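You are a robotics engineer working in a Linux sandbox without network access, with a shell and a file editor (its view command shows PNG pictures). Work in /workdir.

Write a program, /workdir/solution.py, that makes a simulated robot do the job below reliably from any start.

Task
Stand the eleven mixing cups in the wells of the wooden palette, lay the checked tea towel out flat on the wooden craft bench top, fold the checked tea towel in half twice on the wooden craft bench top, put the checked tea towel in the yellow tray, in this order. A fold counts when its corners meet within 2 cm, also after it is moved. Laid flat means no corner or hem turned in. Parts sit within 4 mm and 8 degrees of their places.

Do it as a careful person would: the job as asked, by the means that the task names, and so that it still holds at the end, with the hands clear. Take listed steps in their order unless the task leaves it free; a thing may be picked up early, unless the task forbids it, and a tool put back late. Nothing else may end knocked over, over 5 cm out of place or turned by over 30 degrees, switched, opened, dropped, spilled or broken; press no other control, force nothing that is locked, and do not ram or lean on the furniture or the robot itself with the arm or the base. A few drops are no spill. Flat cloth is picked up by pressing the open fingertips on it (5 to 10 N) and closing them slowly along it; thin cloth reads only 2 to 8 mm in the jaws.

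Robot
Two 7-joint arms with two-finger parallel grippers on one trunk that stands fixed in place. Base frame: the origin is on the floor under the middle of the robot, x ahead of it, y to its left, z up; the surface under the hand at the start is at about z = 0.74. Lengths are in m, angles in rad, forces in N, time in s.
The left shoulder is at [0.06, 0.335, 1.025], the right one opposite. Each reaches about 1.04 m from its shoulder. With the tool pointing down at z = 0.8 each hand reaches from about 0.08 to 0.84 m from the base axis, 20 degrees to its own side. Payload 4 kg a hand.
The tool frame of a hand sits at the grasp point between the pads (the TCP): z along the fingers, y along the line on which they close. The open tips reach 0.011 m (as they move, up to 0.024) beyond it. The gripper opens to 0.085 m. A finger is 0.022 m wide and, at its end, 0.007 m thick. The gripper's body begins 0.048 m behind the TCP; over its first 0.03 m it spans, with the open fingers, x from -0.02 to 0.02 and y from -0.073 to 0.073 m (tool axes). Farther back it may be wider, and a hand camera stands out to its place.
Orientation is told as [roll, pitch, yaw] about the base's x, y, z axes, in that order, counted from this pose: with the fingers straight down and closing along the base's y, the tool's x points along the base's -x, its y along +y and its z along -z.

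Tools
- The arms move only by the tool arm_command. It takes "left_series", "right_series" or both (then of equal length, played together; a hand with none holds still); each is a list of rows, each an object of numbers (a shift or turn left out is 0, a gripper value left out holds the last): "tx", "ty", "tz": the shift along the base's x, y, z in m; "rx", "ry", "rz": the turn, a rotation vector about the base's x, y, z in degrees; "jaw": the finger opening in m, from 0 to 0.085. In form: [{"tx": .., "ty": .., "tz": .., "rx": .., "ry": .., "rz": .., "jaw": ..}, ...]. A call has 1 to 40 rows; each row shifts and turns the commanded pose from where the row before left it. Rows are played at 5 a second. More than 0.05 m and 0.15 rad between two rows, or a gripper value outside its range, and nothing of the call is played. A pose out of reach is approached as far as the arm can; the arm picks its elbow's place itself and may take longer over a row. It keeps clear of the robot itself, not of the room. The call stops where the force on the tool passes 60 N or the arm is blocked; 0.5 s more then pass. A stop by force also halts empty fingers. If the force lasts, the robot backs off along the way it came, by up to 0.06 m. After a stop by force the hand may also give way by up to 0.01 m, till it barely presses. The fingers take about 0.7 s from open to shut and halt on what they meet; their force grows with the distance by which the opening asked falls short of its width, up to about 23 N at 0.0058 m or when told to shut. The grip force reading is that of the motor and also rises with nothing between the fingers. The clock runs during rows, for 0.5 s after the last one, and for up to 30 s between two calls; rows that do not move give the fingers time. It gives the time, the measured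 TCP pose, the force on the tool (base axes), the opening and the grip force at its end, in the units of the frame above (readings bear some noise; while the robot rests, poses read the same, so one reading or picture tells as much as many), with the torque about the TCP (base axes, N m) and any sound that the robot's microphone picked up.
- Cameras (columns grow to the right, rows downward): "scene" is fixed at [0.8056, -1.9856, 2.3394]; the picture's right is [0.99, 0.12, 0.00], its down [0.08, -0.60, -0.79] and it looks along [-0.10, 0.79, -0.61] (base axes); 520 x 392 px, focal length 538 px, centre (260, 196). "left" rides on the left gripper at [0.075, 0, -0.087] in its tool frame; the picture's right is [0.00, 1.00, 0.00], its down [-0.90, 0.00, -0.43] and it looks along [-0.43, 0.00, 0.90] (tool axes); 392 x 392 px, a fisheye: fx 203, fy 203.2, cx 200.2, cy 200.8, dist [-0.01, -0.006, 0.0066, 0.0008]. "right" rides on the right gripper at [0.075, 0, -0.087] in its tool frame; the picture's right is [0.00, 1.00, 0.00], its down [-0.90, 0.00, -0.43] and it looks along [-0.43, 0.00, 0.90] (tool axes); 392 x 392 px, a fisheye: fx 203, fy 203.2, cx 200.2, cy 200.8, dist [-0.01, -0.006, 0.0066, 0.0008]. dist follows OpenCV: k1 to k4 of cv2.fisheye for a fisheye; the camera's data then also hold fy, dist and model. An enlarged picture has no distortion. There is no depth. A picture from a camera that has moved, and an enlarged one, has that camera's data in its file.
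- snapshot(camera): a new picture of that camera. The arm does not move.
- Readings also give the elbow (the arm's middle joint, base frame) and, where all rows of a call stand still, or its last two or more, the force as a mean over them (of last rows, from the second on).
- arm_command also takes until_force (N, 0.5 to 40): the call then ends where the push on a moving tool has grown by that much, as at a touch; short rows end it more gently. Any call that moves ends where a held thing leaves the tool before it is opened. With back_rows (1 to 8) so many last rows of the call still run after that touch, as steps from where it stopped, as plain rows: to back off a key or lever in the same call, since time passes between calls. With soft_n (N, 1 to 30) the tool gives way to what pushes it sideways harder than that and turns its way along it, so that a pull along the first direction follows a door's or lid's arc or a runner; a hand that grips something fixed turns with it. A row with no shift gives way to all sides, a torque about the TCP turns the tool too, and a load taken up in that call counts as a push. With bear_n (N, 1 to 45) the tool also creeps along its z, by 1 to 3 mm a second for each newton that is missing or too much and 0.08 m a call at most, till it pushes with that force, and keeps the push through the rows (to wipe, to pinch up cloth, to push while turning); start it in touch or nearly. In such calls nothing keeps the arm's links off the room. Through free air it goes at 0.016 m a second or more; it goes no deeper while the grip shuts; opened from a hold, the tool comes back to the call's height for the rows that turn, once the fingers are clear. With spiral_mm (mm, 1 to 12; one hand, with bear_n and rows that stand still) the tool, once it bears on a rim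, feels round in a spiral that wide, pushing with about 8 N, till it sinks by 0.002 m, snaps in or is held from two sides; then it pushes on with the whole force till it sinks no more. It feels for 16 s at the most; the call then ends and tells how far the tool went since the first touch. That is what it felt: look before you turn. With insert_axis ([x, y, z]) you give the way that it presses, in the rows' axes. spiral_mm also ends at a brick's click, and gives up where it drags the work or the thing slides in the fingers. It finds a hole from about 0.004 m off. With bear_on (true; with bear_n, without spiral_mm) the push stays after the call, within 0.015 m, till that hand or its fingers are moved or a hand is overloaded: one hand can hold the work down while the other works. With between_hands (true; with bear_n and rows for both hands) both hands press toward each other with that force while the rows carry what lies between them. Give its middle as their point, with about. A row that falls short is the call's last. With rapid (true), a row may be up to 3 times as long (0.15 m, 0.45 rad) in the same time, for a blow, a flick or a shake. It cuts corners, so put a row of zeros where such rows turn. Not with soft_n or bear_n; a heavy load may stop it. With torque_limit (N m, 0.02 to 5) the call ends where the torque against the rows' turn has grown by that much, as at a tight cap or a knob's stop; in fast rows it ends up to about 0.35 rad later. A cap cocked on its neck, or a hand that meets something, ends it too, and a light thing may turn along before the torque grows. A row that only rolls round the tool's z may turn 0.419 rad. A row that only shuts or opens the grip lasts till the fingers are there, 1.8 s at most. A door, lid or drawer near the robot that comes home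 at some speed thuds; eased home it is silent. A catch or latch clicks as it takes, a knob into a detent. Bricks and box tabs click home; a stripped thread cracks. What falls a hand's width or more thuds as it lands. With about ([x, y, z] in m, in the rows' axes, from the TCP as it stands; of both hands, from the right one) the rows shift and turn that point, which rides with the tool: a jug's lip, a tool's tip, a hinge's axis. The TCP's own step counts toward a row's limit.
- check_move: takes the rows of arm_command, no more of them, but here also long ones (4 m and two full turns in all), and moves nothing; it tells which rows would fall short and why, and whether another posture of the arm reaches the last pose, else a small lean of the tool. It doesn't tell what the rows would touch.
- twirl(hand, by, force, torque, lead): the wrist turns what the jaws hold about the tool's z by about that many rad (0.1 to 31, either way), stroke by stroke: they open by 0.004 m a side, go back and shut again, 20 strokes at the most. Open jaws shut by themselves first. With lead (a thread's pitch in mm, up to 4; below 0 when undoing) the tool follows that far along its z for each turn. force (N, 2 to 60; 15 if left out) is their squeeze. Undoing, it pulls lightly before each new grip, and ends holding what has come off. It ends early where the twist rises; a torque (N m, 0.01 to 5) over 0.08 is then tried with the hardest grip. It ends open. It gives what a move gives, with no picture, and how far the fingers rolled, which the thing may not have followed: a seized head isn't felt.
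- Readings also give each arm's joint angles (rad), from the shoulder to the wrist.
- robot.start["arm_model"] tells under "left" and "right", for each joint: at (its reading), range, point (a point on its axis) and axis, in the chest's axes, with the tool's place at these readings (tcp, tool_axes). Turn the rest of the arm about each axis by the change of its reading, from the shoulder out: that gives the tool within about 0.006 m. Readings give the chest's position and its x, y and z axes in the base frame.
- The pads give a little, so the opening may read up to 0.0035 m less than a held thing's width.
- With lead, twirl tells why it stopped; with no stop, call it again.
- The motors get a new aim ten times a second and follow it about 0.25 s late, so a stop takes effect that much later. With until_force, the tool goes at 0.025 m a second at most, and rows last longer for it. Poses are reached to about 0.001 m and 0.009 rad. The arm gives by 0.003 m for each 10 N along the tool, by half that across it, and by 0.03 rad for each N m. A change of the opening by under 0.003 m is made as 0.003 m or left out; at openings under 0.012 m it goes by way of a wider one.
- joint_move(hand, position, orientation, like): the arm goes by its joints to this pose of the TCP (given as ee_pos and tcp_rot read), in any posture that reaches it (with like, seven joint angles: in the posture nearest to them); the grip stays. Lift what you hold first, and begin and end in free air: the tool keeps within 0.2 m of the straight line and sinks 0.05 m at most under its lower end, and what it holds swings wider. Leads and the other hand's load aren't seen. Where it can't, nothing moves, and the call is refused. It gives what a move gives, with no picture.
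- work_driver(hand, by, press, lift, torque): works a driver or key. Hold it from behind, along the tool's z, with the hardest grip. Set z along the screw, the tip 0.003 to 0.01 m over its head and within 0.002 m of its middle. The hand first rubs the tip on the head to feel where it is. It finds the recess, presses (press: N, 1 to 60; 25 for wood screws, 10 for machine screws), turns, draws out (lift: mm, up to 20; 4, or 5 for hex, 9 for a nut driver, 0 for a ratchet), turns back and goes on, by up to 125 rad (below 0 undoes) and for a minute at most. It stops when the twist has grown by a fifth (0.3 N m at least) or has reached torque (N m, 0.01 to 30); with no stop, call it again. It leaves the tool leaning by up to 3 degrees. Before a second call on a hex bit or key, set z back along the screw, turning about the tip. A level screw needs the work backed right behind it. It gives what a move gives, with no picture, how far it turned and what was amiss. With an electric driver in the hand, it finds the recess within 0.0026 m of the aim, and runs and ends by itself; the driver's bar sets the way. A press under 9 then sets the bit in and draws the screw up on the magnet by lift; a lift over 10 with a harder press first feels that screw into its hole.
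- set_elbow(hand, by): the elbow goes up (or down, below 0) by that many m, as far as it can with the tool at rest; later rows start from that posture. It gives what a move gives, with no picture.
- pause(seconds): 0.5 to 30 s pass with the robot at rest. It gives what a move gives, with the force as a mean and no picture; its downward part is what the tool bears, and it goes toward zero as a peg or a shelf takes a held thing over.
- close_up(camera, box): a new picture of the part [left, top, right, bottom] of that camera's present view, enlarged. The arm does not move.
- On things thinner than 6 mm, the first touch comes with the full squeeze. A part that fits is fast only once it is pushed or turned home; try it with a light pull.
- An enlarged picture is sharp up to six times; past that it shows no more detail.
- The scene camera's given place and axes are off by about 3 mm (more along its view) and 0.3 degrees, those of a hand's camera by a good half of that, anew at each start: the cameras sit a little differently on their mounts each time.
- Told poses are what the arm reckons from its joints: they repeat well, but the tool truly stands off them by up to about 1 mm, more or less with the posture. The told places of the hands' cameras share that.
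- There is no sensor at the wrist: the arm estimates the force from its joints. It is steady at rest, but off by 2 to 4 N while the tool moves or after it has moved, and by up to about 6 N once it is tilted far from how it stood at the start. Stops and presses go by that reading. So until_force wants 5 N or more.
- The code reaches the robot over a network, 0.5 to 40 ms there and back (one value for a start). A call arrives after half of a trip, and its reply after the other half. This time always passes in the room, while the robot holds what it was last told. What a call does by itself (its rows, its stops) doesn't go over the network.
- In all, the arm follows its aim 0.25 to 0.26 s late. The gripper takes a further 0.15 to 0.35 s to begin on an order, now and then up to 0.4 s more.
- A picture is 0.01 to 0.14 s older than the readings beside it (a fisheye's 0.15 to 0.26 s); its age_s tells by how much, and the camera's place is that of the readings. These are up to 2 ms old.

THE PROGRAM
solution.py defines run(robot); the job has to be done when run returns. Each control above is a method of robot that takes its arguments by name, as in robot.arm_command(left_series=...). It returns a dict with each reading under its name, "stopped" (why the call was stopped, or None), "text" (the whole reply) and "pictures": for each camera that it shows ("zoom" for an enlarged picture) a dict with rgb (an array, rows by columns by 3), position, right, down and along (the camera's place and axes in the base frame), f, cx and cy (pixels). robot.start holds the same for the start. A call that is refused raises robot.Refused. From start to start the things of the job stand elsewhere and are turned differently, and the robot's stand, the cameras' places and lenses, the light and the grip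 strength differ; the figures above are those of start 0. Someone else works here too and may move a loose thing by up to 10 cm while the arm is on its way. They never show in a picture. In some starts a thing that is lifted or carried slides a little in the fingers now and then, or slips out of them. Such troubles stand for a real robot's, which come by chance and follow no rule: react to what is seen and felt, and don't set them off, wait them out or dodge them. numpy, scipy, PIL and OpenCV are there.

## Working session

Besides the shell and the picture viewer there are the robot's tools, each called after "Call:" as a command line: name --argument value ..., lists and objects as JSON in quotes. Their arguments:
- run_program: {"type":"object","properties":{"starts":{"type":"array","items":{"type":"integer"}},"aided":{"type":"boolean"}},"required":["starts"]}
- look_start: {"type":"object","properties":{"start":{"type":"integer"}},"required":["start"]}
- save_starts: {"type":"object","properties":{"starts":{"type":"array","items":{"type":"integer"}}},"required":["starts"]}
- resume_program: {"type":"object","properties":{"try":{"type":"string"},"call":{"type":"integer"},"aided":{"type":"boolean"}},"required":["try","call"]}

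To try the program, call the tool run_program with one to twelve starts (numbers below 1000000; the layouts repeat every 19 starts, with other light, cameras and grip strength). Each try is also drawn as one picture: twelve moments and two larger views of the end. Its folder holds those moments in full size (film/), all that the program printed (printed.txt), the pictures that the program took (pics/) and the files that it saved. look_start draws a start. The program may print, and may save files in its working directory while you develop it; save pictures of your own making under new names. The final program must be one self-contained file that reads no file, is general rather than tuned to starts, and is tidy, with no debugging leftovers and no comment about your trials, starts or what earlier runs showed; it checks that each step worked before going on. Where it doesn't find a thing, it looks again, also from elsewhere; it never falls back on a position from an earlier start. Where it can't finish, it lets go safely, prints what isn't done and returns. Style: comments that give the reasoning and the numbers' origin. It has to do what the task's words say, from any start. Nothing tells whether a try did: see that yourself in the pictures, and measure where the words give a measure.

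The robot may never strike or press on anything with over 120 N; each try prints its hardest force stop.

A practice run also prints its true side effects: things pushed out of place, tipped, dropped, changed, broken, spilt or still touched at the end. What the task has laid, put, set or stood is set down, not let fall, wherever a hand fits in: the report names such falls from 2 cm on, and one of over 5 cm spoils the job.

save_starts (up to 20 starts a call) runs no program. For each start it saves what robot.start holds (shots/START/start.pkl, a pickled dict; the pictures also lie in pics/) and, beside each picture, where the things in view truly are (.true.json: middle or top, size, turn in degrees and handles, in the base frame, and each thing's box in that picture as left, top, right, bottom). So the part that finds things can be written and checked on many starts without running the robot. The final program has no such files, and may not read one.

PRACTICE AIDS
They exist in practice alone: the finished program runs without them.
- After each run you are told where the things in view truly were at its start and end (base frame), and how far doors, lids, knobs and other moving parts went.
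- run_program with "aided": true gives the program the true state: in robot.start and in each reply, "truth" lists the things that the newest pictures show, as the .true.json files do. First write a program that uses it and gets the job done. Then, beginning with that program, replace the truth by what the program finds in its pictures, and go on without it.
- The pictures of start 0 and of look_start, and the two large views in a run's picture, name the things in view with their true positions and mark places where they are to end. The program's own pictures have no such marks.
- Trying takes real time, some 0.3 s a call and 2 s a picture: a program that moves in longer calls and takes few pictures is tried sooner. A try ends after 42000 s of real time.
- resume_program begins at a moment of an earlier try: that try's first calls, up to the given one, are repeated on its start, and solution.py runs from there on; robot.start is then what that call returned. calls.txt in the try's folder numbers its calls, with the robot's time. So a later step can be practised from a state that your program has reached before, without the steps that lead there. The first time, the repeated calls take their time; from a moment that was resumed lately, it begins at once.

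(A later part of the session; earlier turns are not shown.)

```bash
cd /workdir && cat dev/hooks.py dev/y10.py dev/l654.sh dev/y9.py dev/y7.py dev/y3.py dev/build.py dev/mock.py dev/e14.py dev/l658.sh
```

```text
# ---- dev hooks ----
import time as _time, pickle as _pickle
_T0=_time.time(); _LOG=open('log.txt','a',buffering=1); DEV=dict(t=0,calls=0,truth=[],n=0)
np.set_printoptions(precision=4,suppress=True,linewidth=200,legacy='1.25')
def log(*a):
    print(f"[{DEV['calls']} {DEV['t']:.0f}s {_time.time()-_T0:.0f}r]",*[round(x,4) if isinstance(x,float) else x for x in a],file=_LOG)
def dev_call(c,args,r):
    DEV['calls']+=1; DEV['t']=r.get('t',DEV['t'])
    if r.get('truth'): DEV['truth']=r['truth']
    x=[f'{k}: {v}' for k,v in r.items() if 'out of reach' in k or 'fall short' in k or 'sound' in k or 'hear' in k]
    if r.get('left_elbow',[0,0])[1]>max(DEV.get('el',0)+0.02,0.40): DEV['el']=r['left_elbow'][1]; log('  ELBOW y',DEV['el'])
    if r['stopped'] or x and c!='set_elbow': log('  !!',c,(r['stopped'] or '')[:110],*[s[:200] for s in x])
def true_thing(name):
    return next((t for t in DEV['truth'] if name in t['name']),None)
def log_towel(tag=''):
    t=true_thing('tea towel')
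    if t: log('  TRUE',tag,t['own_corners'],t['lies_open'],t['top_z'])
def dump(tag,**data):
    DEV['n']+=1; _pickle.dump(dict(data,truth=DEV['truth']),open(f"d{DEV['n']:03d}_{tag}.pkl",'wb'))
def show(tag,view,lines=(),texts=()):
    DEV['n']+=1; im=view.rgb[...,::-1].copy()
    px=lambda p: np.round((np.asarray(p)[...,:2]-view.low)[...,::-1]/view.cell).astype(np.int32)
    for pts,col in lines: cv2.polylines(im,[px(pts)],False,col,1,cv2.LINE_AA)
    for p,s in texts:
        for col,th in(((0,0,0),3),((255,255,255),1)): cv2.putText(im,s,tuple(int(v) for v in np.minimum(px(p)+4,[im.shape[1]-8*len(s),im.shape[0]-3])),0,0.45,col,th)
    cv2.imwrite(f"v{DEV['n']:03d}_{tag}_{DEV['calls']}.jpg",im)
def scene_shot(arms,p,r=0.3):
    try: scene_shot_(arms,p,r)
    except Exception as e: log('no scene shot',repr(e)[:60])
def scene_shot_(arms,p,r=0.3):
    if 'sc' not in DEV: DEV['sc']=arms.robot.start['pictures'].get('scene') or arms.call('snapshot',camera='scene')['pictures']['scene']
    c=DEV['sc']; u,v=project(c,p); w=c['f']*r/camera_coordinates(c,p)[2]
    rep=arms.call('close_up',camera='scene',box=[float(x) for x in(max(0,u-w*1.3),max(0,v-w),min(520,u+w*1.3),min(392,v+w))])
    DEV['n']+=1; cv2.imwrite(f"v{DEV['n']:03d}_scene_{DEV['calls']}.jpg",rep['pictures']['zoom']['rgb'][...,::-1])
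def hand_shot(arms,h,tag,box=(110,130,290,310)):
    rep=arms.call('close_up',camera=h,box=np.clip(box,0,392).tolist())
    DEV['n']+=1; cv2.imwrite(f"v{DEV['n']:03d}_{tag}_{DEV['calls']}.jpg",rep['pictures']['zoom']['rgb'][...,::-1])
def dev_towel(view,pictures,lane,tag='towel'):
    dump(tag,pictures=pictures,low=view.low,high=view.xy[-1,-1],edge_x=lane.edge_x); DEV['n']-=1
    C=view.corners; t=true_thing('tea towel')
    L=[([k.point+0.02*k.hems[0],k.point,k.point+0.02*k.hems[1]],(0,160,0) if k.real else (0,255,255)) for k in C]
    L+=[([e.point+0.006*e.hems[1] for e in h.ends],(255,128,0)) for h in view.hems]
    if t: L+=[([np.array(q[:2])+0.004*direction(a) for a in range(0,361,45)],(255,0,0)) for q in t['own_corners']]
    show(tag,view,L,[(k.point,f'{k.stripes.count(1)}:{k.misfit:.2f}') for k in C if k.misfit<0.45])
    log('look',[(k.point.round(3).tolist(),k.stripes.count(1),round(k.misfit,2)) for k in C if k.misfit<0.45],'hems',list({(id(h.ends[0])):round(h.length/CHECK,1) for h in view.hems[::-1]}.values())); log_towel()
import os as _os
START=int(__import__('re').findall(r'start(\d+)',_os.getcwd())[0]) if 'start' in _os.getcwd() else -1
RNG=np.random.default_rng(abs(START))
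class OutOfTime(Exception): pass
def dev_budget():
    if _time.time()-_T0>DEV.get('budget',1e9): raise OutOfTime()
def true_cups(): return [t for t in DEV['truth'] if 'mixing' in t['name']]
def dev_true_cup(cup):
    T=sorted(true_cups(),key=lambda t:np.linalg.norm(t['centre']-cup.centre))
    if T: log('  ERR',((cup.centre-T[0]['centre'])*1000).round(1),round(cup.tilt),T[0]['tilt'])
def dev_gap(view,body,box):
    t=true_thing('tea towel'); g=None
    if t:
        C=np.array(t['own_corners']); D=np.linalg.norm(C[:,None]-C,axis=-1)*1000; g=np.sort(D[np.triu_indices(4,1)]).round()[[0,1] if view.share>0.4 else [0,2,5]]
    log('RESULT',g,'share',round(view.share,3),'body',(body*1000).round(),'box',(box*1000).round())
def dev_cups_result(eyes,cups):
    if not DEV['truth']: return log('CUPS done')
    eyes.snapshot('right'); tp=true_thing('palette')
    W=well_centres(Rectangle(np.array(tp['centre'][:2]),tp['yaw'],PALETTE_SIZE) if tp else cups.palette); T=true_cups()
    log('CUPS',len(T),bool(tp),max(np.linalg.norm(t['centre'][:2]-W,axis=1).min() for t in T),sorted({t['centre'][2] for t in T}),max(t['tilt'] for t in T))
def both_shots(arms,tag):
    for h in HANDS: hand_shot(arms,h,tag,(100,120,300,320))
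    log_towel(tag)
OPT=dict(reach=[0.037],offset=[0.012],w2=[0.04],tilt3=[35],depth3=[0.03,0.04],lay=[0,2],tipw=[0.04,0.055],tilt1=[20],tilt2=[25])
def dev_choice(k):
    o=OPT[k]; v=o[RNG.integers(len(o))]
    if len(o)>1: log('  VARIANT',k,v)
    return v
# resume experiments on 036_start654 call 324 (flat towel; edge 0.35, wall near)
def setup(robot):
    global _T0
    _T0=_time.time()
    eyes=Eyes(Arms(robot)); arms=eyes.arms
    eyes.cast={'right':np.array([0.0526,0.0479]),'left':np.array([0.075,0.0863])}
    for h in HANDS: arms.resync(h,-45*SIDE[h]); eyes.snapshot(h)
    job=TowelJob.__new__(TowelJob); job.eyes=eyes; job.done=set()
    job.lane=Lane(0.3494,-0.3435,Rectangle(np.array([0.6143,0.2807]),0,TRAY_SIZE)); job.hands=ClothHands(eyes,job.lane)
    job.tray_home=Rectangle(np.array([0.6142,0.081]),-29.4,TRAY_SIZE); job.tray_aside=job.lane.tray
    DEV['arms']=arms
    return job
def run(robot):
    import traceback
    try: experiment(setup(robot))
    except Exception: log('CRASH',traceback.format_exc()[-700:])
def experiment(job):
    strip=fold_once(job.hands,TopLayer.of_flat(job.hands.look())); log(strip.fills_its_size(),strip.stripes,job.hands.held)
    packet=fold_again(job.hands,strip); job.may_start_afresh=lambda:False; job.check_folds(packet)
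cd /workdir; d=$(ls -d runs/*_start654 | tail -1); date; grep -v "\] look\| tips " $d/log.txt | sed 's/array//g' | cut -c1-230; python3 dev/flow.py ${1:-0.6} $d/v*.jpg
# resume experiments on 036_start658 call 400 (strip; c1 on top at the near right)
def setup(robot):
    global _T0
    _T0=_time.time()
    eyes=Eyes(Arms(robot)); arms=eyes.arms
    eyes.cast={'right':np.array([0.0251,0.0492]),'left':np.array([0.1237,0.1046])}
    for h in HANDS: arms.resync(h,-45*SIDE[h]); eyes.snapshot(h)
    job=TowelJob.__new__(TowelJob); job.eyes=eyes; job.done=set()
    job.lane=Lane(0.298,-0.244,Rectangle(np.array([0.5277,0.3811]),0,TRAY_SIZE)); job.hands=ClothHands(eyes,job.lane)
    job.tray_home=Rectangle(np.array([0.5298,0.2889]),28.6,TRAY_SIZE); job.tray_aside=job.lane.tray
    DEV['C0']=corners(); DEV['arms']=arms
    return job
def corners(): return np.array(true_thing('tea towel')['own_corners'])[[1,0,3,2]]*1000
def moved(tag):
    a=DEV['arms']; D=(corners()-DEV['C0']).round().astype(int)
    log('MOVED',tag,'y',D[:,1],'x',D[:,0],'w',[round(a.opening(h)*1000,1) for h in HANDS],'F',[round(a.force(h)[2]) for h in HANDS],'tip',[round((a.pose(h)[2]-tip_length(a.opening(h))-BENCH_Z)*1000,1) for h in HANDS])
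def stack(tag):
    C=corners(); D=(C[1:]-C[0]).round().astype(int)
    log('STACK',tag,'gap',round(np.linalg.norm(C[:,None]-C,axis=-1).max()),'u',D[:,0],'v',D[:,1],'z',D[:,2],'w',[round(DEV['arms'].opening(h)*1000,1) for h in HANDS])
def zoom_at(eyes,h,p,r,tag):
    pic=eyes.snapshot(h); u,v=project(pic,p); w=max(203*r/np.linalg.norm(p-pic['position']),20)
    if w<u<392-w and w<v<392-w: hand_shot(eyes.arms,h,tag,[float(x) for x in (u-w,v-w,u+w,v+w)])
def run(robot):
    import traceback
    try: experiment(setup(robot))
    except Exception: log('CRASH',traceback.format_exc())

# towel only on the layouts with no cup in the lane (starts >= 600), else the whole job
_run=run
def run(robot):
    import traceback
    DEV['budget']=BUDGET
    try:
        if START>=600 and START%19 in (1,2,4,5,6,8,9,11,16,18):
            eyes=Eyes(Arms(robot))
            for h in HANDS[::-1]: eyes.arms.go_home(h); eyes.balance(h)
            eyes.arms.move({"left": resting_pose("left")}, rapid=True)
            board,view=find_board(eyes)
            DEV['towel']=TowelJob(eyes,board,near_edge(view),set()); DEV['towel'].do()
        else: _run(robot)
        log('DONE')
        while _time.time()-_T0<BUDGET-1000: DEV['towel'].do()
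    except OutOfTime: log('END budget')
    except Exception: log('CRASH',traceback.format_exc()); raise
BUDGET=4200

_run=run
def run(robot):
    import traceback
    DEV['budget']=BUDGET
    try:
        _run(robot); log('JOB END')
        while _time.time()-_T0<BUDGET-1800: DEV['towel'].do()
    except OutOfTime: log('END budget')
    except Exception: log('CRASH',traceback.format_exc()); raise
BUDGET=7000
import sys,glob
parts=[open(f).read().strip('\n') for f in sorted(glob.glob('/workdir/src/p*.py'))]
s='\n\n\n'.join(parts)+'\n'
if sys.argv[1:]==['final']:
    s=''.join(l for l in s.splitlines(True) if not l.rstrip().endswith('# DEV'))
else:
    open('/workdir/dev/sol.py','w').write(s+open('/workdir/dev/hooks.py').read().replace("open('log.txt','a',buffering=1)","__import__('sys').stdout"))
    s+=open('/workdir/dev/hooks.py').read()+''.join(open(f).read() for f in sys.argv[1:])
compile(s,'solution.py','exec')
open('/workdir/solution.py','w').write(s)
# smoke test: python3 dev/mock.py START [flat|heap]  (runs /workdir/solution.py on a crude kinematic mock)
import sys,os,pickle,numpy as np,cv2,shutil
from scipy.spatial.transform import Rotation as Rot
sys.path[:0]=['/workdir','/workdir/dev']; import kin,json
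S=int(sys.argv[1]); MODE=sys.argv[2] if len(sys.argv)>2 else 'heap'
d=f'/tmp/mock_start{S}'; shutil.rmtree(d,ignore_errors=True); os.makedirs(d); os.chdir(d)
import solution as so
T=kin.layout(S%19); B=np.array(T['cup board']['centre'][:2]); R0=np.diag([-1.,1,-1])
class Robot:
    class Refused(Exception): pass
    def __init__(s):
        s.start=pickle.load(open(f'/workdir/shots/{S%19}/start.pkl','rb')); s.t=0; s.lays=0
        s.p={h:np.array(s.start[h+'_ee_pos']) for h in so.HANDS}; s.R={h:R0.copy() for h in so.HANDS}; s.w={h:0.085 for h in so.HANDS}; s.held={h:None for h in so.HANDS}
        s.tray=so.Rectangle(np.array(T['towel tray']['top'][:2]),T['towel tray']['yaw']+90,(0.27,0.22))
        s.cups=[dict(t,centre=np.array(t['centre'])) for t in json.load(open(f'/workdir/shots/{S%19}/pics/000_scene.true.json'))['things'] if 'mixing' in t['name']]
        s.stage=0
    def towel(s):
        m=np.array([max(B[0]-0.16,0.38)+0.1434,B[1]+0.39]); L,W=0.3904,0.2928; q=np.array([0.384+L/4,max(B[1]+0.135+0.196,-0.025)])
        return [so.Rectangle(m-[0,0.15],40,(0.16,0.13)),so.Rectangle(m,40,(0.25,0.2)),so.Rectangle(m,0,(L,W)),so.Rectangle(m,92,(L,W)),so.Rectangle(q,92,(W,L/2)),so.Rectangle(q,92,(W,L/2)),so.Rectangle(q-[0,0.073],2,(L/2,W/2)),so.Rectangle(s.tray.centre,s.tray.angle,(L/2,W/2))][min(s.stage,7)]
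    def truth(s): return [dict(c,centre=c['centre'].tolist()) for c in s.cups]+[dict(name='wooden palette',centre=[B[0]+0.09,B[1],0.758],yaw=-90),dict(name='tea towel',own_corners=so.at_height(s.towel().corners,0.741).round(3).tolist(),lies_open=1,top_z=0.74)]
    def read(s):
        r=dict(t=s.t,stopped=None,text='',pictures={})
        for h in so.HANDS: r.update({h+'_ee_pos':s.p[h].tolist(),h+'_tcp_rot':Rot.from_matrix(s.R[h]@R0.T).as_euler('xyz').tolist(),h+'_gripper_width':s.w[h],h+'_wrist_force':[0,0,0],h+'_joint angles':[0]*7,h+'_elbow':(so.SHOULDER[h]+so.elbow_offset(s.p[h]-0.31*s.R[h][:,2]-so.SHOULDER[h])).tolist()})
        return r
    def pause(s,seconds): assert 0.5<=seconds<=30; s.t+=seconds; return s.read()
    def track(s,k):
        from t_elbow import chain
        if not hasattr(s,'q'): s.q={h:np.array([0,0.2,0,1.6,0,1.3,0.]) for h in so.HANDS}
        p={h:s.p[h].copy() for h in so.HANDS}; R=dict(s.R); cl=9; m={h:[0,0,9,0,0,-9] for h in so.HANDS}
        for i in range(max(len(v) for q,v in k.items() if 'series' in q)):
            balls=[]
            for h in so.HANDS:
                r=k.get(h+'_series',[{}]*40)[i]; p[h]=p[h]+[r.get(q,0) for q in('tx','ty','tz')]; R[h]=Rot.from_rotvec(np.radians([r.get(q,0) for q in('rx','ry','rz')])).as_matrix()@R[h]
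                for _ in range(5):
                    a,b,P,A=chain(h,s.q[h]); s.q[h]=s.q[h]+np.linalg.pinv(np.vstack([np.cross(A,a-P).T,A.T]))@np.r_[p[h]-a,Rot.from_matrix(R[h]@b.T).as_rotvec()]
                w=p[h]-0.31*R[h][:,2]; q=s.q[h]; J=[p[h]-0.05*R[h][:,2],w,P[3],so.SHOULDER[h]]; balls.append(np.vstack([p[h]+R[h]@[0.05,0,-0.1],*(np.linspace(a,b,12) for a,b in zip(J,J[1:]))]))
                o=m[h]; m[h]=[max(o[0],np.linalg.norm(w-so.SHOULDER[h])),max(o[1],abs(q[4])),min(o[2],q[5]),max(o[3],q[5]),max(o[4],abs(q[6])),max(o[5],P[3][1])]
            cl=min(cl,np.linalg.norm(balls[0][:,None]-balls[1],axis=-1).min()-0.09)
        print(so.DEV['calls']+1,'clear %.3f'%cl,*[f"| {h[0]} {(p[h]+0.024*R[h][:,2]).round(3)} span,q5,q6,q6,q7,ely {np.round(m[h],2)}" for h in so.HANDS if h+'_series' in k])
    def set_elbow(s,hand,by): print('SET_ELBOW',hand); return s.read()
    def check_move(s,**k): json.dumps(k); return dict(stopped=None)
    def joint_move(s,hand,position,orientation,like=None): s.p[hand]=np.array(position); s.R[hand]=Rot.from_euler('xyz',orientation).as_matrix()@R0; s.t+=7; return s.read()
    def arm_command(s,**k):
        if os.environ.get('KIN'): s.track(k)
        json.dumps(k); m=3 if k.get('rapid') else 1; n={len(v) for q,v in k.items() if 'series' in q}; assert len(n)==1 and 1<=max(n)<=40; s.t+=0.5+0.2*max(n); rel=False
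        for h in so.HANDS:
            for r in k.get(h+'_series',[]):
                dp=np.array([r.get(q,0) for q in('tx','ty','tz')]); dr=np.radians([r.get(q,0) for q in('rx','ry','rz')])
                assert np.linalg.norm(dp)<=0.05*m and np.linalg.norm(dr)<=0.15*m,r
                s.p[h]=s.p[h]+dp; s.R[h]=Rot.from_rotvec(dr).as_matrix()@s.R[h]; g=s.p[h]+s.R[h][:,2]*0.016
                if s.held[h]=='tray': s.tray.angle+=np.degrees(dr[2]); s.tray.centre=g[:2]+0.108*s.tray.leftward[0]
                elif isinstance(s.held[h],dict): s.held[h]['centre']=g-[0,0,0.005]
                if 'jaw' in r:
                    assert 0<=r['jaw']<=0.085
                    c=min(s.cups,key=lambda c:np.linalg.norm(c['centre']-g))
                    if s.held[h] is None:
                        s.w[h]=r['jaw']
                        if r['jaw']<0.033 and np.linalg.norm(c['centre']-g)<0.012: s.held[h]=c; s.w[h]=0.033
                        elif r["jaw"]<0.002 and g[2]<0.785: s.held[h]='tray' if abs(s.tray.outside(g))<0.01 else 'cloth'; s.w[h]=0.003
                    elif r['jaw']>s.w[h]:
                        if isinstance(s.held[h],dict): s.held[h]['tilt']=0
                        s.stage=max(s.stage,3*(MODE=='flat' and s.held[h]=='tray')); rel|=s.held[h]=='cloth'; s.held[h]=None; s.w[h]=r['jaw']
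        s.stage+=rel
        return s.read()
    def render(s,h,xy,**cam):
        A=s.R[h]@np.array([[0,1,0],[-0.903,0,-0.43],[-0.43,0,0.903]]).T; e=s.p[h]+s.R[h]@[0.075,0,-0.087]; D=xy@A.T
        at=lambda z: e[:2]+D[...,:2]*((z-e[2])/np.minimum(D[...,2],-1e-6))[...,None]
        im=np.zeros(D.shape)+[60,58,62]; P=at(0.74); im[(P[...,0]>B[0]-0.21)&(P[...,1]<B[1]+1.02)]=[190,170,140]
        im[so.Rectangle(B,0,(0.35,0.27)).outside(at(0.751))<0]=[70,92,84]; im[s.tray.outside(at(0.764))<0]=[200,160,30]
        tw=s.towel(); P=at(0.742); U=(P-tw.corners[0])@tw.axes.T; m=tw.outside(P)<0; im[m]=np.array([[185,180,170],[175,144,136],[140,60,57]])[((U%0.0488)<0.0145).sum(-1)][m]
        pal=so.Rectangle(B+[0.09,0],90,(0.21,0.148)); P=at(0.765); im[pal.outside(P)<0]=[205,170,130]
        for w in so.well_centres(pal): im[np.linalg.norm(P-w,axis=-1)<0.017]=[150,120,88]
        for c in s.cups:
            for hh in np.linspace(0,0.026,9): im[np.linalg.norm(at(c['centre'][2]-0.013+hh)-c['centre'][:2],axis=-1)<0.015+hh/13]=[120,125,118]
            if c['centre'][2]+0.03<e[2]: r=np.linalg.norm(at(c['centre'][2]+0.013)-c['centre'][:2],axis=-1); im[r<0.017]=[205,200,192]; im[r<0.0147]=[140,136,130]
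        im=cv2.GaussianBlur(im,(0,0),0.7)+np.random.normal(0,1,im.shape)
        return dict(cam,rgb=np.uint8(im),position=e,right=A[:,0],down=A[:,1],along=A[:,2])
    def snapshot(s,camera):
        u,v=np.meshgrid((np.arange(392)-200)/203,(np.arange(392)-200)/203); r=np.hypot(u,v)+1e-9
        return dict(stopped=None,truth=s.truth(),pictures={camera:s.render(camera,np.dstack([u/r*np.sin(r),v/r*np.sin(r),np.cos(r)]),f=203,fy=203,cx=200,cy=200,dist=[0,0,0,0],model='fisheye')})
    def close_up(s,camera,box):
        camera=camera.replace('scene','left'); json.dumps(box); assert 0<=min(box) and max(box)<=392; q=(np.array([[box[i],box[j]] for i in(0,2) for j in(1,3)])-200)/203; r=np.linalg.norm(q,axis=1)[:,None]; q=q/r*np.tan(np.minimum(r,1.2))
        f=392/np.ptp(q,axis=0).max(); cx,cy=196-f*(q.max(0)+q.min(0))/2; u,v=np.meshgrid((np.arange(392)-cx)/f,(np.arange(392)-cy)/f)
        return dict(stopped=None,truth=s.truth(),pictures={'zoom':s.render(camera,np.dstack([u,v,u*0+1]),f=f,cx=cx,cy=cy)})
r=Robot()
if MODE=='exp':
    r.stage=3
    for h in so.HANDS: r.joint_move(h,[0.42,0.335*so.SIDE[h],1.08],[0,0,np.pi])
    r.start=r.read()
so.run(r); print('mock time',r.t); os.system(f'cut -c1-170 log.txt | tail -n {os.environ.get("N",25)}')
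def close(arms,w0,w1,tag):
    n=max(round((w0-w1)/0.005),1); rows=[]
    for w in np.linspace(w0,w1,n+1)[1:]: rows+=[dict(tz=-0.0001,jaw=float(w))]*(3 if w>0.058 else 1)
    rows+=[dict(tz=-0.0001,jaw=float(w1))]*(3 if w1 else 6)
    for _ in range(3):
        if not arms.call('arm_command',**{h+'_series':rows for h in HANDS},bear_n=9)['stopped']: break
        rows=[r for r in rows if r['jaw']<max(arms.opening(h) for h in HANDS)]
    for h in HANDS: arms.resync(h)
    moved(tag); hand_shot(arms,'right',str(tag),(80,100,320,340))
def go(arms,paths,**k):
    for _ in range(3):
        try: return arms.move(paths,**k)
        except Slipped: paths={h:np.atleast_2d(p)[-1] for h,p in paths.items()}
def reopen(hands,grips,w,W):
    arms=hands.arms
    go(arms,{h:shifted(arms.aim[h],z=0.008) for h in HANDS},step=0.01)
    go(arms,{g.hand:[shifted(arms.aim[g.hand],z=0.0005*k) for k in range(1,5)] for g in grips},jaw=W)
    go(arms,{g.hand:g.pose(0.006) for g in grips},step=0.006); moved('down again'); arms.settle(); hand_shot(arms,'right','open',(80,100,320,340))
    arms.set_jaws(HANDS,*[W]*5,bear_n=9)
def experiment(job):
    hands=job.hands; arms=hands.arms; way=direction(90); W=0.075; tilt=25
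    grips=[Grip('left',np.array([0.5153,-0.0398]),direction(1),np.zeros(2),W,heading=1,lean=0),Grip('right',np.array([0.3832,-0.041]),direction(181),np.zeros(2),W,heading=181,lean=-10,sway=(-10,0))]
    hands.approach(grips); arms.set_jaws(HANDS,*[W]*6,bear_n=9); close(arms,W,0.02,'stroke1')
    reopen(hands,grips,0.02,W); close(arms,W,0.02,'stroke2')
    go(arms,{h:shifted(arms.aim[h],z=0.014) for h in HANDS},step=0.01); moved('unloaded'); hand_shot(arms,'right','u',(80,100,320,340))
    arms.set_jaws(HANDS,0); moved('shut'); hand_shot(arms,'right','s',(80,100,320,340))
    hands.held={g.hand:g for g in grips}; hand_shot(arms,'left','far',(80,100,320,340))
    ridge=Ridge(grips,direction(0.5),way); H=0.09; line=ridge.middle
    go(arms,ridge.paths([(line,H+0.03,0,1)]),step=0.02); arms.settle(); stack('up')
    def P(y,z,t): return (line+[0,y],z,t)
    go(arms,ridge.paths([P(-0.12,H+.02,25),P(-0.1,H,25),P(-0.05,H-.025,25),P(0.0,0.016,25),P(0.02,0.016,25)]),step=0.02); stack('laid')
    arms.set_jaws(HANDS,0.035); hands.held={}
    go(arms,{h:[shifted(arms.aim[h],*a*way,u) for a,u in((0.07,0.04),(0.11,0.1))] for h in HANDS},step=0.015); stack('left')
    hands.look(line+[0,0.02],0.3,CLOTH_Z+3*LAYER); stack('end')
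cd /workdir; d=$(ls -d runs/*_start658 | tail -1); date; grep -v "TRUE\|\] look\| tips " $d/log.txt | cut -c1-170; python3 dev/flow.py ${1:-0.6} $d/v*.jpg
```

```bash
cd /workdir && sed -n '/^def fold_again/,/^def put_in_tray/p' src_bak13/p8*; cat src/p2*; cat dev/t_tilt.py; cat dev/ed.py
```

```text
def fold_again(hands, strip):
    """Carry the strip's left end over on to its right end, so that the fold faces the tray. A
    pinch from above would shift one layer against the other. So the inner fingers pin both, and
    the outer ones start on the bare bench and sweep both hems up against them."""
    view, (away, left) = strip.view, strip.axes
    u, v = strip.axes @ (view.edge - view.centre).T
    reach, opening = dev_choice('reach'), 0.05
    pins, goals = [], []
    for place in np.percentile(u, [90, 10]) + [-0.03, dev_choice('inset2')]:
        # Where one layer sticks out at one end, it falls short at the other.
        right_end, left_end = np.percentile(v[np.abs(u - place) < 0.012], [15, 85])
        pin = min(right_end + TOWEL_WIDTH, left_end) - reach
        pins.append(view.centre + place * away + pin * left)
        goals.append(view.centre + place * away + (right_end + left_end - pin + 0.007) * left)
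    start, end = np.mean(pins, axis=0), np.mean(goals, axis=0)
    log('== fold 2', pins, goals)  # DEV
    # On a triangular path the lifted half hangs slack, and does not pull at the other.
    stations = [(start + share * (end - start), height, 0, share) for share, height in (
        (0.15, 0.05), (0.5, 0.11), (0.85, 0.055), (1.0, 0.012))]
    ridge = hands.plan_ridge(pins + opening / 2 * left, opening, -left, stations, -1, dev_choice('step'))
    hands.pinch(ridge.grips)
    hands.carry(ridge, stations)
    both_shots(hands.arms, 'over')  # DEV
    hands.leave(-left, 0.0)
    both_shots(hands.arms, 'left')  # DEV
    outward = [unit(grip.point - ridge.middle) for grip in ridge.grips]
    corners = [view.centre + out * (TOWEL_LENGTH / 4 - 0.01) + np.percentile(v, 5) * left for out in outward]
    hands.iron([replace(grip, point=corner + 0.045 * left, opening=0.0, step=0.0, travel=-0.04 * left)
                for grip, corner in zip(ridge.grips, corners)])
    packet = replace(strip, stripes=-strip.stripes, size=strip.size / (1, 2))
    return packet.seen_in(hands.look(view.centre - TOWEL_WIDTH / 4 * left, 0.3, CLOTH_Z + 3 * LAYER))


def put_in_tray(hands, view):
# ----------------------------------------------------------------------------------------
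# Cameras and top views
# ----------------------------------------------------------------------------------------

WOOD_COLOUR = np.array([0.10, 0.18])  # the bench's redness and yellowness, if grey has none


def camera_coordinates(picture, points):
    offset = np.asarray(points, float) - picture["position"]
    return offset @ picture["right"], offset @ picture["down"], offset @ picture["along"]


def project(picture, points):
    """Pixel (column, row) of points in the base frame."""
    x, y, z = camera_coordinates(picture, points)
    if picture.get("model") == "fisheye":
        radius = np.hypot(x, y) + 1e-12
        angle = np.arctan2(radius, z)
        scale = angle * np.polyval([*picture["dist"][::-1], 1.0], angle ** 2) / radius
    else:
        scale = 1.0 / np.maximum(z, 1e-6)
    return np.stack([picture["cx"] + picture["f"] * x * scale,
                     picture["cy"] + picture.get("fy", picture["f"]) * y * scale], axis=-1)


def along_ray(eye, points, z):
    """Where the lines of sight to these points pass a height."""
    return eye + (points - eye) * (eye[2] - z) / (eye[2] - points[..., 2:])


def colours(rgb, cast, blur=0.8):
    """Redness log(R/G), yellowness log(G/B) and log brightness. Ratios are the same in sun
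    and shade, and a camera's colour cast only adds a constant to them."""
    logs = np.log(cv2.GaussianBlur(rgb.astype(np.float32), (0, 0), blur) + 4.0)
    ratios = -np.diff(logs) - np.float32(cast)
    return ratios[..., 0], ratios[..., 1], logs.max(axis=-1)


def disc(radius):
    size = 2 * max(1, round(radius)) + 1
    return cv2.getStructuringElement(cv2.MORPH_ELLIPSE, (size, size))


def opened(mask, radius):
    return cv2.morphologyEx(mask.astype(np.uint8), cv2.MORPH_OPEN, disc(radius)) > 0


def closed(mask, radius):
    return cv2.morphologyEx(mask.astype(np.uint8), cv2.MORPH_CLOSE, disc(radius)) > 0


def largest_part(mask, weight=None):
    """The connected part of a mask that is biggest, or that holds most of `weight`."""
    labels, count = ndimage.label(mask)
    sizes = ndimage.sum(mask if weight is None else weight, labels, range(1, count + 1))
    return labels == 1 + np.argmax(sizes) if count else mask


class TopView:
    """Hand camera pictures projected onto a level plane: rows run along x, columns along y.
    Where pictures overlap, the later one wins."""

    def __init__(self, pictures, low, high, z, cell):
        self.low, self.z, self.cell = np.asarray(low, float), z, cell
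        self.eye = np.asarray(pictures[-1]["position"])
        axes = [np.arange(a, b, cell) for a, b in zip(low, high)]
        self.xy = np.stack(np.meshgrid(*axes, indexing="ij"), axis=-1)
        points = at_height(self.xy, z)
        self.rgb = np.zeros(points.shape, np.uint8)
        self.seen = np.zeros(points.shape[:2], bool)
        for picture in pictures:
            pixels = project(picture, points).astype(np.float32)
            x, y, along = camera_coordinates(picture, points)
            # The hand's own fingers begin 7 degrees below the lens axis, and the fisheye's
            # image circle ends 59 degrees from it.
            good = (y < 0.12 * along) & (np.hypot(x, y) < 1.65 * along)
            good &= np.all((pixels >= 0) & (pixels <= picture["rgb"].shape[0] - 1), axis=-1)
            self.rgb[good] = cv2.remap(picture["rgb"], pixels, None, cv2.INTER_LINEAR)[good]
            self.seen |= good
        self.redness, self.yellowness, self.brightness = colours(self.rgb, pictures[-1]["cast"])

    def sample(self, layer, xy):
        """A layer's values at points of the plane."""
        index = np.moveaxis((np.asarray(xy) - self.low) / self.cell, -1, 0)
        return ndimage.map_coordinates(layer, index, output=float, order=1, mode="nearest")

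    def outline(self, mask):
        """The longest outline in a mask, counter-clockwise, a point for each cell."""
        contours, _ = cv2.findContours(mask.astype(np.uint8), cv2.RETR_EXTERNAL,
                                       cv2.CHAIN_APPROX_NONE)
        return self.low + self.cell * max(contours, key=len)[:, 0, ::-1]

    def area(self, mask):
        return np.count_nonzero(mask) * self.cell ** 2

    def at_level(self, xy, z):
        """Where something that shows at a point of this plane is, if its height is z."""
        return along_ray(self.eye, at_height(xy, self.z), z)[..., :2]


class Eyes:
    """The hand cameras."""

    def __init__(self, arms):
        self.arms = arms
        self.mount_error = {hand: np.zeros(3) for hand in HANDS}  # in the tool frame
        self.cast = {hand: np.zeros(2) for hand in HANDS}
        self.last = {}  # each camera's last snapshot, and the pose that it was taken at

    def balance(self, hand):
        """Find the colour cast, of up to 0.1, while the hand looks down on the bench: most of
        what is a little red and yellow there is the bench itself."""
        x, y = self.arms.pose(hand)[:2]
        view = TopView([self.snapshot(hand)], (x - 0.05, y - 0.4), (x + 0.4, y + 0.4), BENCH_Z, 0.004)
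        warm = view.seen & (view.redness > 0) & (view.yellowness > 0.1) & (view.yellowness < 0.45)
        self.cast[hand] += np.median([view.redness[warm], view.yellowness[warm]], axis=1) - WOOD_COLOUR
        log('cast', hand, self.cast[hand])  # DEV

    def corrected(self, hand, picture):
        error = tool_axes(self.arms.pose(hand)) @ self.mount_error[hand]
        return dict(picture, position=np.asarray(picture["position"]) - error, cast=self.cast[hand])

    def snapshot(self, hand):
        self.arms.settle()
        picture = self.corrected(hand, self.arms.call("snapshot", camera=hand)["pictures"][hand])
        self.last[hand] = picture, self.arms.pose(hand)
        return picture

    def close_up(self, hand, low, high, z):
        """An enlarged picture of a level rectangle. The camera rides on the tool, so any
        earlier snapshot tells where in the present view that lies."""
        self.arms.settle()
        (picture, then), now = self.last[hand], self.arms.pose(hand)
        corners = at_height(list(itertools.product(*zip(low, high))), z)
        in_tool = (corners - now[:3]) @ tool_axes(now)
        pixels = project(picture, then[:3] + in_tool @ tool_axes(then).T)
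        size = picture["rgb"].shape[0]
        first = np.clip(pixels.min(axis=0), 0, size - 20)
        last = np.clip(pixels.max(axis=0), first + 20, size)
        reply = self.arms.call("close_up", camera=hand, box=[*first.tolist(), *last.tolist()])
        return self.corrected(hand, reply["pictures"]["zoom"])

    def tiles(self, hand, low, high, z, count=2):
        """Close-ups that cover a level rectangle in count x count parts."""
        size = np.subtract(high, low) / count
        return [self.close_up(hand, low + size * tile, low + size * tile + size, z)
                for tile in itertools.product(range(count), repeat=2)]


def viewing_pose(hand, xy, height, heading=0.0):
    """The pose with the camera this high above a point of the bench. With the fingers down
    it sees 31 degrees to either side along the heading, and far more across it."""
    return reaching_pose(hand, at_height(xy, BENCH_Z + height), heading, CAMERA_IN_TOOL)


def resting_pose(hand, heading=0.0):
    """Out of the other hand's way and sight."""
    return tool_pose([0.42, 0.34 if hand == "left" else -0.42, 1.03], heading)
import sys; sys.path.insert(0,'dev')
from sol import *
way=direction(90)
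for lean,sway in ((-10,-10),(0,-10),(0,-20),(-10,0)):
  grips=[Grip('left',np.array([0.5153,-0.0398]),direction(1),np.zeros(2),.075,heading=1,lean=0),Grip('right',np.array([0.3832,-0.041]),direction(181),np.zeros(2),.075,heading=181,lean=lean,sway=(sway,0))]
  r=Ridge(grips,direction(0.5),way)
  for tilt in (25,35,45,55,65):
    print(lean,sway,tilt,[r.can_follow([(np.array([0.449,y]),z,tilt)]) for y,z in ((-0.17,0.146),(-0.09,0.09),(0,0.016),(0.05,0.016))],
      [np.round(wrist_angles(g.hand,r.pose(g,np.array([0.449,0.03]),0.016,tilt))) for g in grips], np.round(SHOULDER['left']+elbow_offset(wrist_offset('left',r.pose(grips[0],np.array([0.449,0.03]),0.016,tilt))),2))
def sub(f,*pairs):
    import glob
    f=glob.glob('/workdir/src/'+f+'*')[0] if not f.startswith('dev') else '/workdir/'+f; s=open(f).read()
    for a,b in zip(pairs[::2],pairs[1::2]):
        if isinstance(a,tuple):
            assert s.count(a[0])==1,(f,a[0],s.count(a[0])); i=s.index(a[0]); j=s.index(a[1],i+1) if a[1] else len(s); s=s[:i]+b+s[j:]
        else:
            assert s.count(a)==1,(f,a,s.count(a)); s=s.replace(a,b)
    open(f,'w').write(s)
```

```bash
cd /workdir && grep -v "\] look\| tips " runs/027_start614/log.txt | sed 's/array//g' | cut -c1-200 | head -60; sed -n 100,108p runs/027_start614/calls.txt | cut -c1-200
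```

```text
[3 9s 29r] cast right [0.0791 0.1072]
[6 18s 63r] cast left [0.051  0.0786]
[10 21s 73r] green board Rectangle(centre=([ 0.5603, -0.3315]), angle=0.0, size=(0.3435, 0.264))
[13 23s 82r] green board Rectangle(centre=([ 0.5603, -0.3315]), angle=0.0, size=(0.345, 0.264))
[17 28s 99r] yellow tray Rectangle(centre=([0.549 , 0.2812]), angle=4.398705005645752, size=(0.2635675048828125, 0.21329293823242187))
[20 30s 107r] yellow tray Rectangle(centre=([0.5502, 0.2802]), angle=4.39870548248291, size=(0.26299227905273437, 0.21375311279296874))
[24 33s 118r] yellow tray Rectangle(centre=([0.5501, 0.2801]), angle=4.289154052734375, size=(0.2631109924316406, 0.21337571716308593))
[27 36s 128r] follow tray [-0.003  -0.0033  0.2016]
[36 47s 173r] yellow tray Rectangle(centre=([0.5495, 0.4246]), angle=0.0, size=(0.2625, 0.21149996948242186))
[43 52s 197r]   TRUE  [[0.531, -0.104, 0.741], [0.517, 0.024, 0.741], [0.614, 0.053, 0.741], [0.62, -0.137, 0.741]] 0.29 0.797
[43 52s 197r] == unravel 0
[44 52s 201r]   !! check_move  left hand would fall short: row 2, 3 (row 2: the arm would meet the other arm; short by 0.175 m and 0.07 rad; no clear posture reaches the last pose from here; it does w
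[49 68s 573r] pinched [('right', ([ 0.5986, -0.0345]), 0.0084, ([-0.4,  1.7,  9. ]), 0.7674)]
[50 70s 614r]   lifted [0.0029]
[51 76s 760r]   TRUE hang [[0.702, 0.235, 0.896], [0.722, 0.273, 1.109], [0.775, 0.15, 1.184], [0.734, 0.211, 0.92]] 0.11 1.261
[59 85s 949r]   TRUE  [[0.542, 0.102, 0.748], [0.359, -0.02, 0.778], [0.395, -0.226, 0.837], [0.558, 0.02, 0.754]] 0.27 0.887
[63 102s 1322r] pinched [('left', ([0.5039, 0.0612]), 0.004, ([ 1.5, -2.2,  9.3]), 0.7652)]
[64 102s 1350r]   lifted [0.004]
[66 110s 1546r]   !! arm_command stopped in row 15 (left hand): the force on the tool changed by as much as was asked; the commanded pose now l
[66 110s 1546r]   stretched 0.3855 [ 1.1 -5.9  0.6] [-1.1  4.3 -0.2]
[66 110s 1546r]   TRUE  [[0.334, 0.301, 1.146], [0.336, -0.047, 0.989], [0.349, -0.198, 1.095], [0.334, 0.133, 0.947]] 0.13 1.156
[66 110s 1546r]   VARIANT lay 2
[67 114s 1682r]   TRUE laid [[0.697, 0.294, 0.76], [0.585, -0.05, 0.743], [0.693, -0.205, 0.741], [0.534, 0.138, 0.742]] 0.42 0.769
[76 125s 1778r]   TRUE  [[0.679, 0.277, 0.761], [0.584, -0.05, 0.743], [0.692, -0.206, 0.741], [0.534, 0.139, 0.742]] 0.45 0.769
[77 125s 1781r] == by hem 0.284 -1 [(0.04, 0.049), (0.04, 0.049)]
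[80 134s 1871r] pinched [('left', ([0.5756, 0.1187]), 0.0024, ([-0.7, -1.8,  9.3]), 0.7656), ('right', ([ 0.6863, -0.1471]), 0.0033, ([-4.4, -1.2, 10.3]), 0.7655)]
[81 135s 1883r]   lifted [0.0024, 0.0024]
[82 139s 1927r]   VARIANT lay 0
[83 144s 1986r]   TRUE laid [[0.623, 0.25, 0.741], [0.631, -0.142, 0.741], [0.367, -0.147, 0.741], [0.386, 0.221, 0.741]] 0.91 0.762
[92 150s 2016r]   TRUE  [[0.623, 0.25, 0.741], [0.631, -0.142, 0.741], [0.365, -0.149, 0.741], [0.386, 0.219, 0.741]] 0.91 0.766
[93 150s 2018r] == smooth 8.0 [ 0.06   -0.0121]
[97 158s 2056r] slid [([-0.3, -3.2,  7.5]), ([-4.6, -2. ,  7. ])]
[105 161s 2076r]   TRUE  [[0.685, 0.239, 0.741], [0.691, -0.154, 0.741], [0.398, -0.165, 0.741], [0.393, 0.222, 0.741]] 0.98 0.747
[105 161s 2076r] sides 0.996 [0.2922 0.2929 0.3895 0.3944] [0.08, 0.06, 0.09, 0.12]
[105 161s 2076r] FLAT
[105 161s 2076r] == fold 1 -89.6834
[105 161s 2076r]   middle [-0.0021  0.0004] 0.0538
[105 161s 2076r]   middle [0.001  0.0006] 0.045
[106 161s 2079r]   ridge [('left', ([0.649 , 0.0399]), -178, 0), ('right', ([0.4398, 0.0312]), 2, 0)]
[109 172s 2142r] pinched [('left', ([0.649 , 0.0399]), 0.002, ([ 2.5, -1.4, 10. ]), 0.7652), ('right', ([0.4398, 0.0312]), 0.002, ([-1.3, -0.1,  8.9]), 0.7649)]
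[110 172s 2155r]   lifted [0.002, 0.002]
[111 179s 2245r]   TRUE carried [[0.256, 0.131, 0.775], [0.251, 0.124, 0.773], [0.273, -0.164, 0.773], [0.266, -0.146, 0.775]] 0.1 0.97
[114 184s 2317r]   TRUE carried [[0.371, 0.131, 0.741], [0.372, 0.123, 0.741], [0.384, -0.175, 0.741], [0.381, -0.164, 0.742]] 0.49 0.776
[124 192s 2362r]   TRUE  [[0.371, 0.131, 0.741], [0.372, 0.123, 0.741], [0.384, -0.175, 0.741], [0.381, -0.164, 0.742]] 0.5 0.756
[124 192s 2362r] RESULT [ 8. 11.] share 0.514 body [2. 4.] box [ 4. 11.]
[124 192s 2362r]   middle [-0.0036  0.0051] 0.0802
[124 192s 2362r] == fold 2 [-0.0031  0.0059]
[124 192s 2362r]   VARIANT w2 0.064
[125 192s 2365r]   ridge [('left', ([ 0.5379, -0.0131]), 1, 0), ('right', ([ 0.4077, -0.0158]), 181, -10)]
[128 209s 2583r] pinched [('left', ([ 0.5379, -0.0131]), 0.004, ([0.5, 0.7, 9.9]), 0.7659), ('right', ([ 0.4077, -0.0158]), 0.0044, ([ 0.4, -0.5,  9.2]), 0.7671)]
[129 210s 2612r]   lifted [0.0035, 0.0044]
[132 214s 2671r]   TRUE carried [[0.372, -0.202, 0.778], [0.377, -0.211, 0.776], [0.373, -0.221, 0.78], [0.373, -0.22, 0.794]] 0.08 0.923
[135 218s 2728r]   TRUE carried [[0.374, -0.092, 0.741], [0.38, -0.098, 0.741], [0.374, -0.099, 0.743], [0.378, -0.101, 0.744]] 0.23 0.784
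[145 226s 2772r]   TRUE  [[0.374, -0.092, 0.741], [0.38, -0.098, 0.741], [0.374, -0.099, 0.743], [0.378, -0.101, 0.744]] 0.26 0.762
[145 226s 2772r] RESULT [ 5.  6. 10.] share 0.257 body [3. 1.] box [7. 4.]
[149 233s 2790r] yellow tray Rectangle(centre=([0.5502, 0.4246]), angle=0.0, size=(0.2625, 0.213))
[152 236s 2797r] follow tray [-0.0021 -0.0023  0.1875]
[161 248s 2833r] yellow tray Rectangle(centre=([0.4728, 0.2464]), angle=0.0, size=(0.267, 0.213))
[168 253s 2849r]   TRUE  [[0.374, -0.092, 0.741], [0.38, -0.098, 0.741], [0.374, -0.099, 0.743], [0.378, -0.101, 0.744]] 0.26 0.762
[168 253s 2849r] RESULT [ 5.  6. 10.] share 0.256 body [2. 1.] box [7. 4.]
100 161.2 s pause
101 161.2 s snapshot
102 161.4 s close_up
103 161.4 s close_up
104 161.4 s close_up
105 161.5 s close_up
106 162.7 s check_move
107 165.7 s arm_command
108 167.0 s arm_command
```

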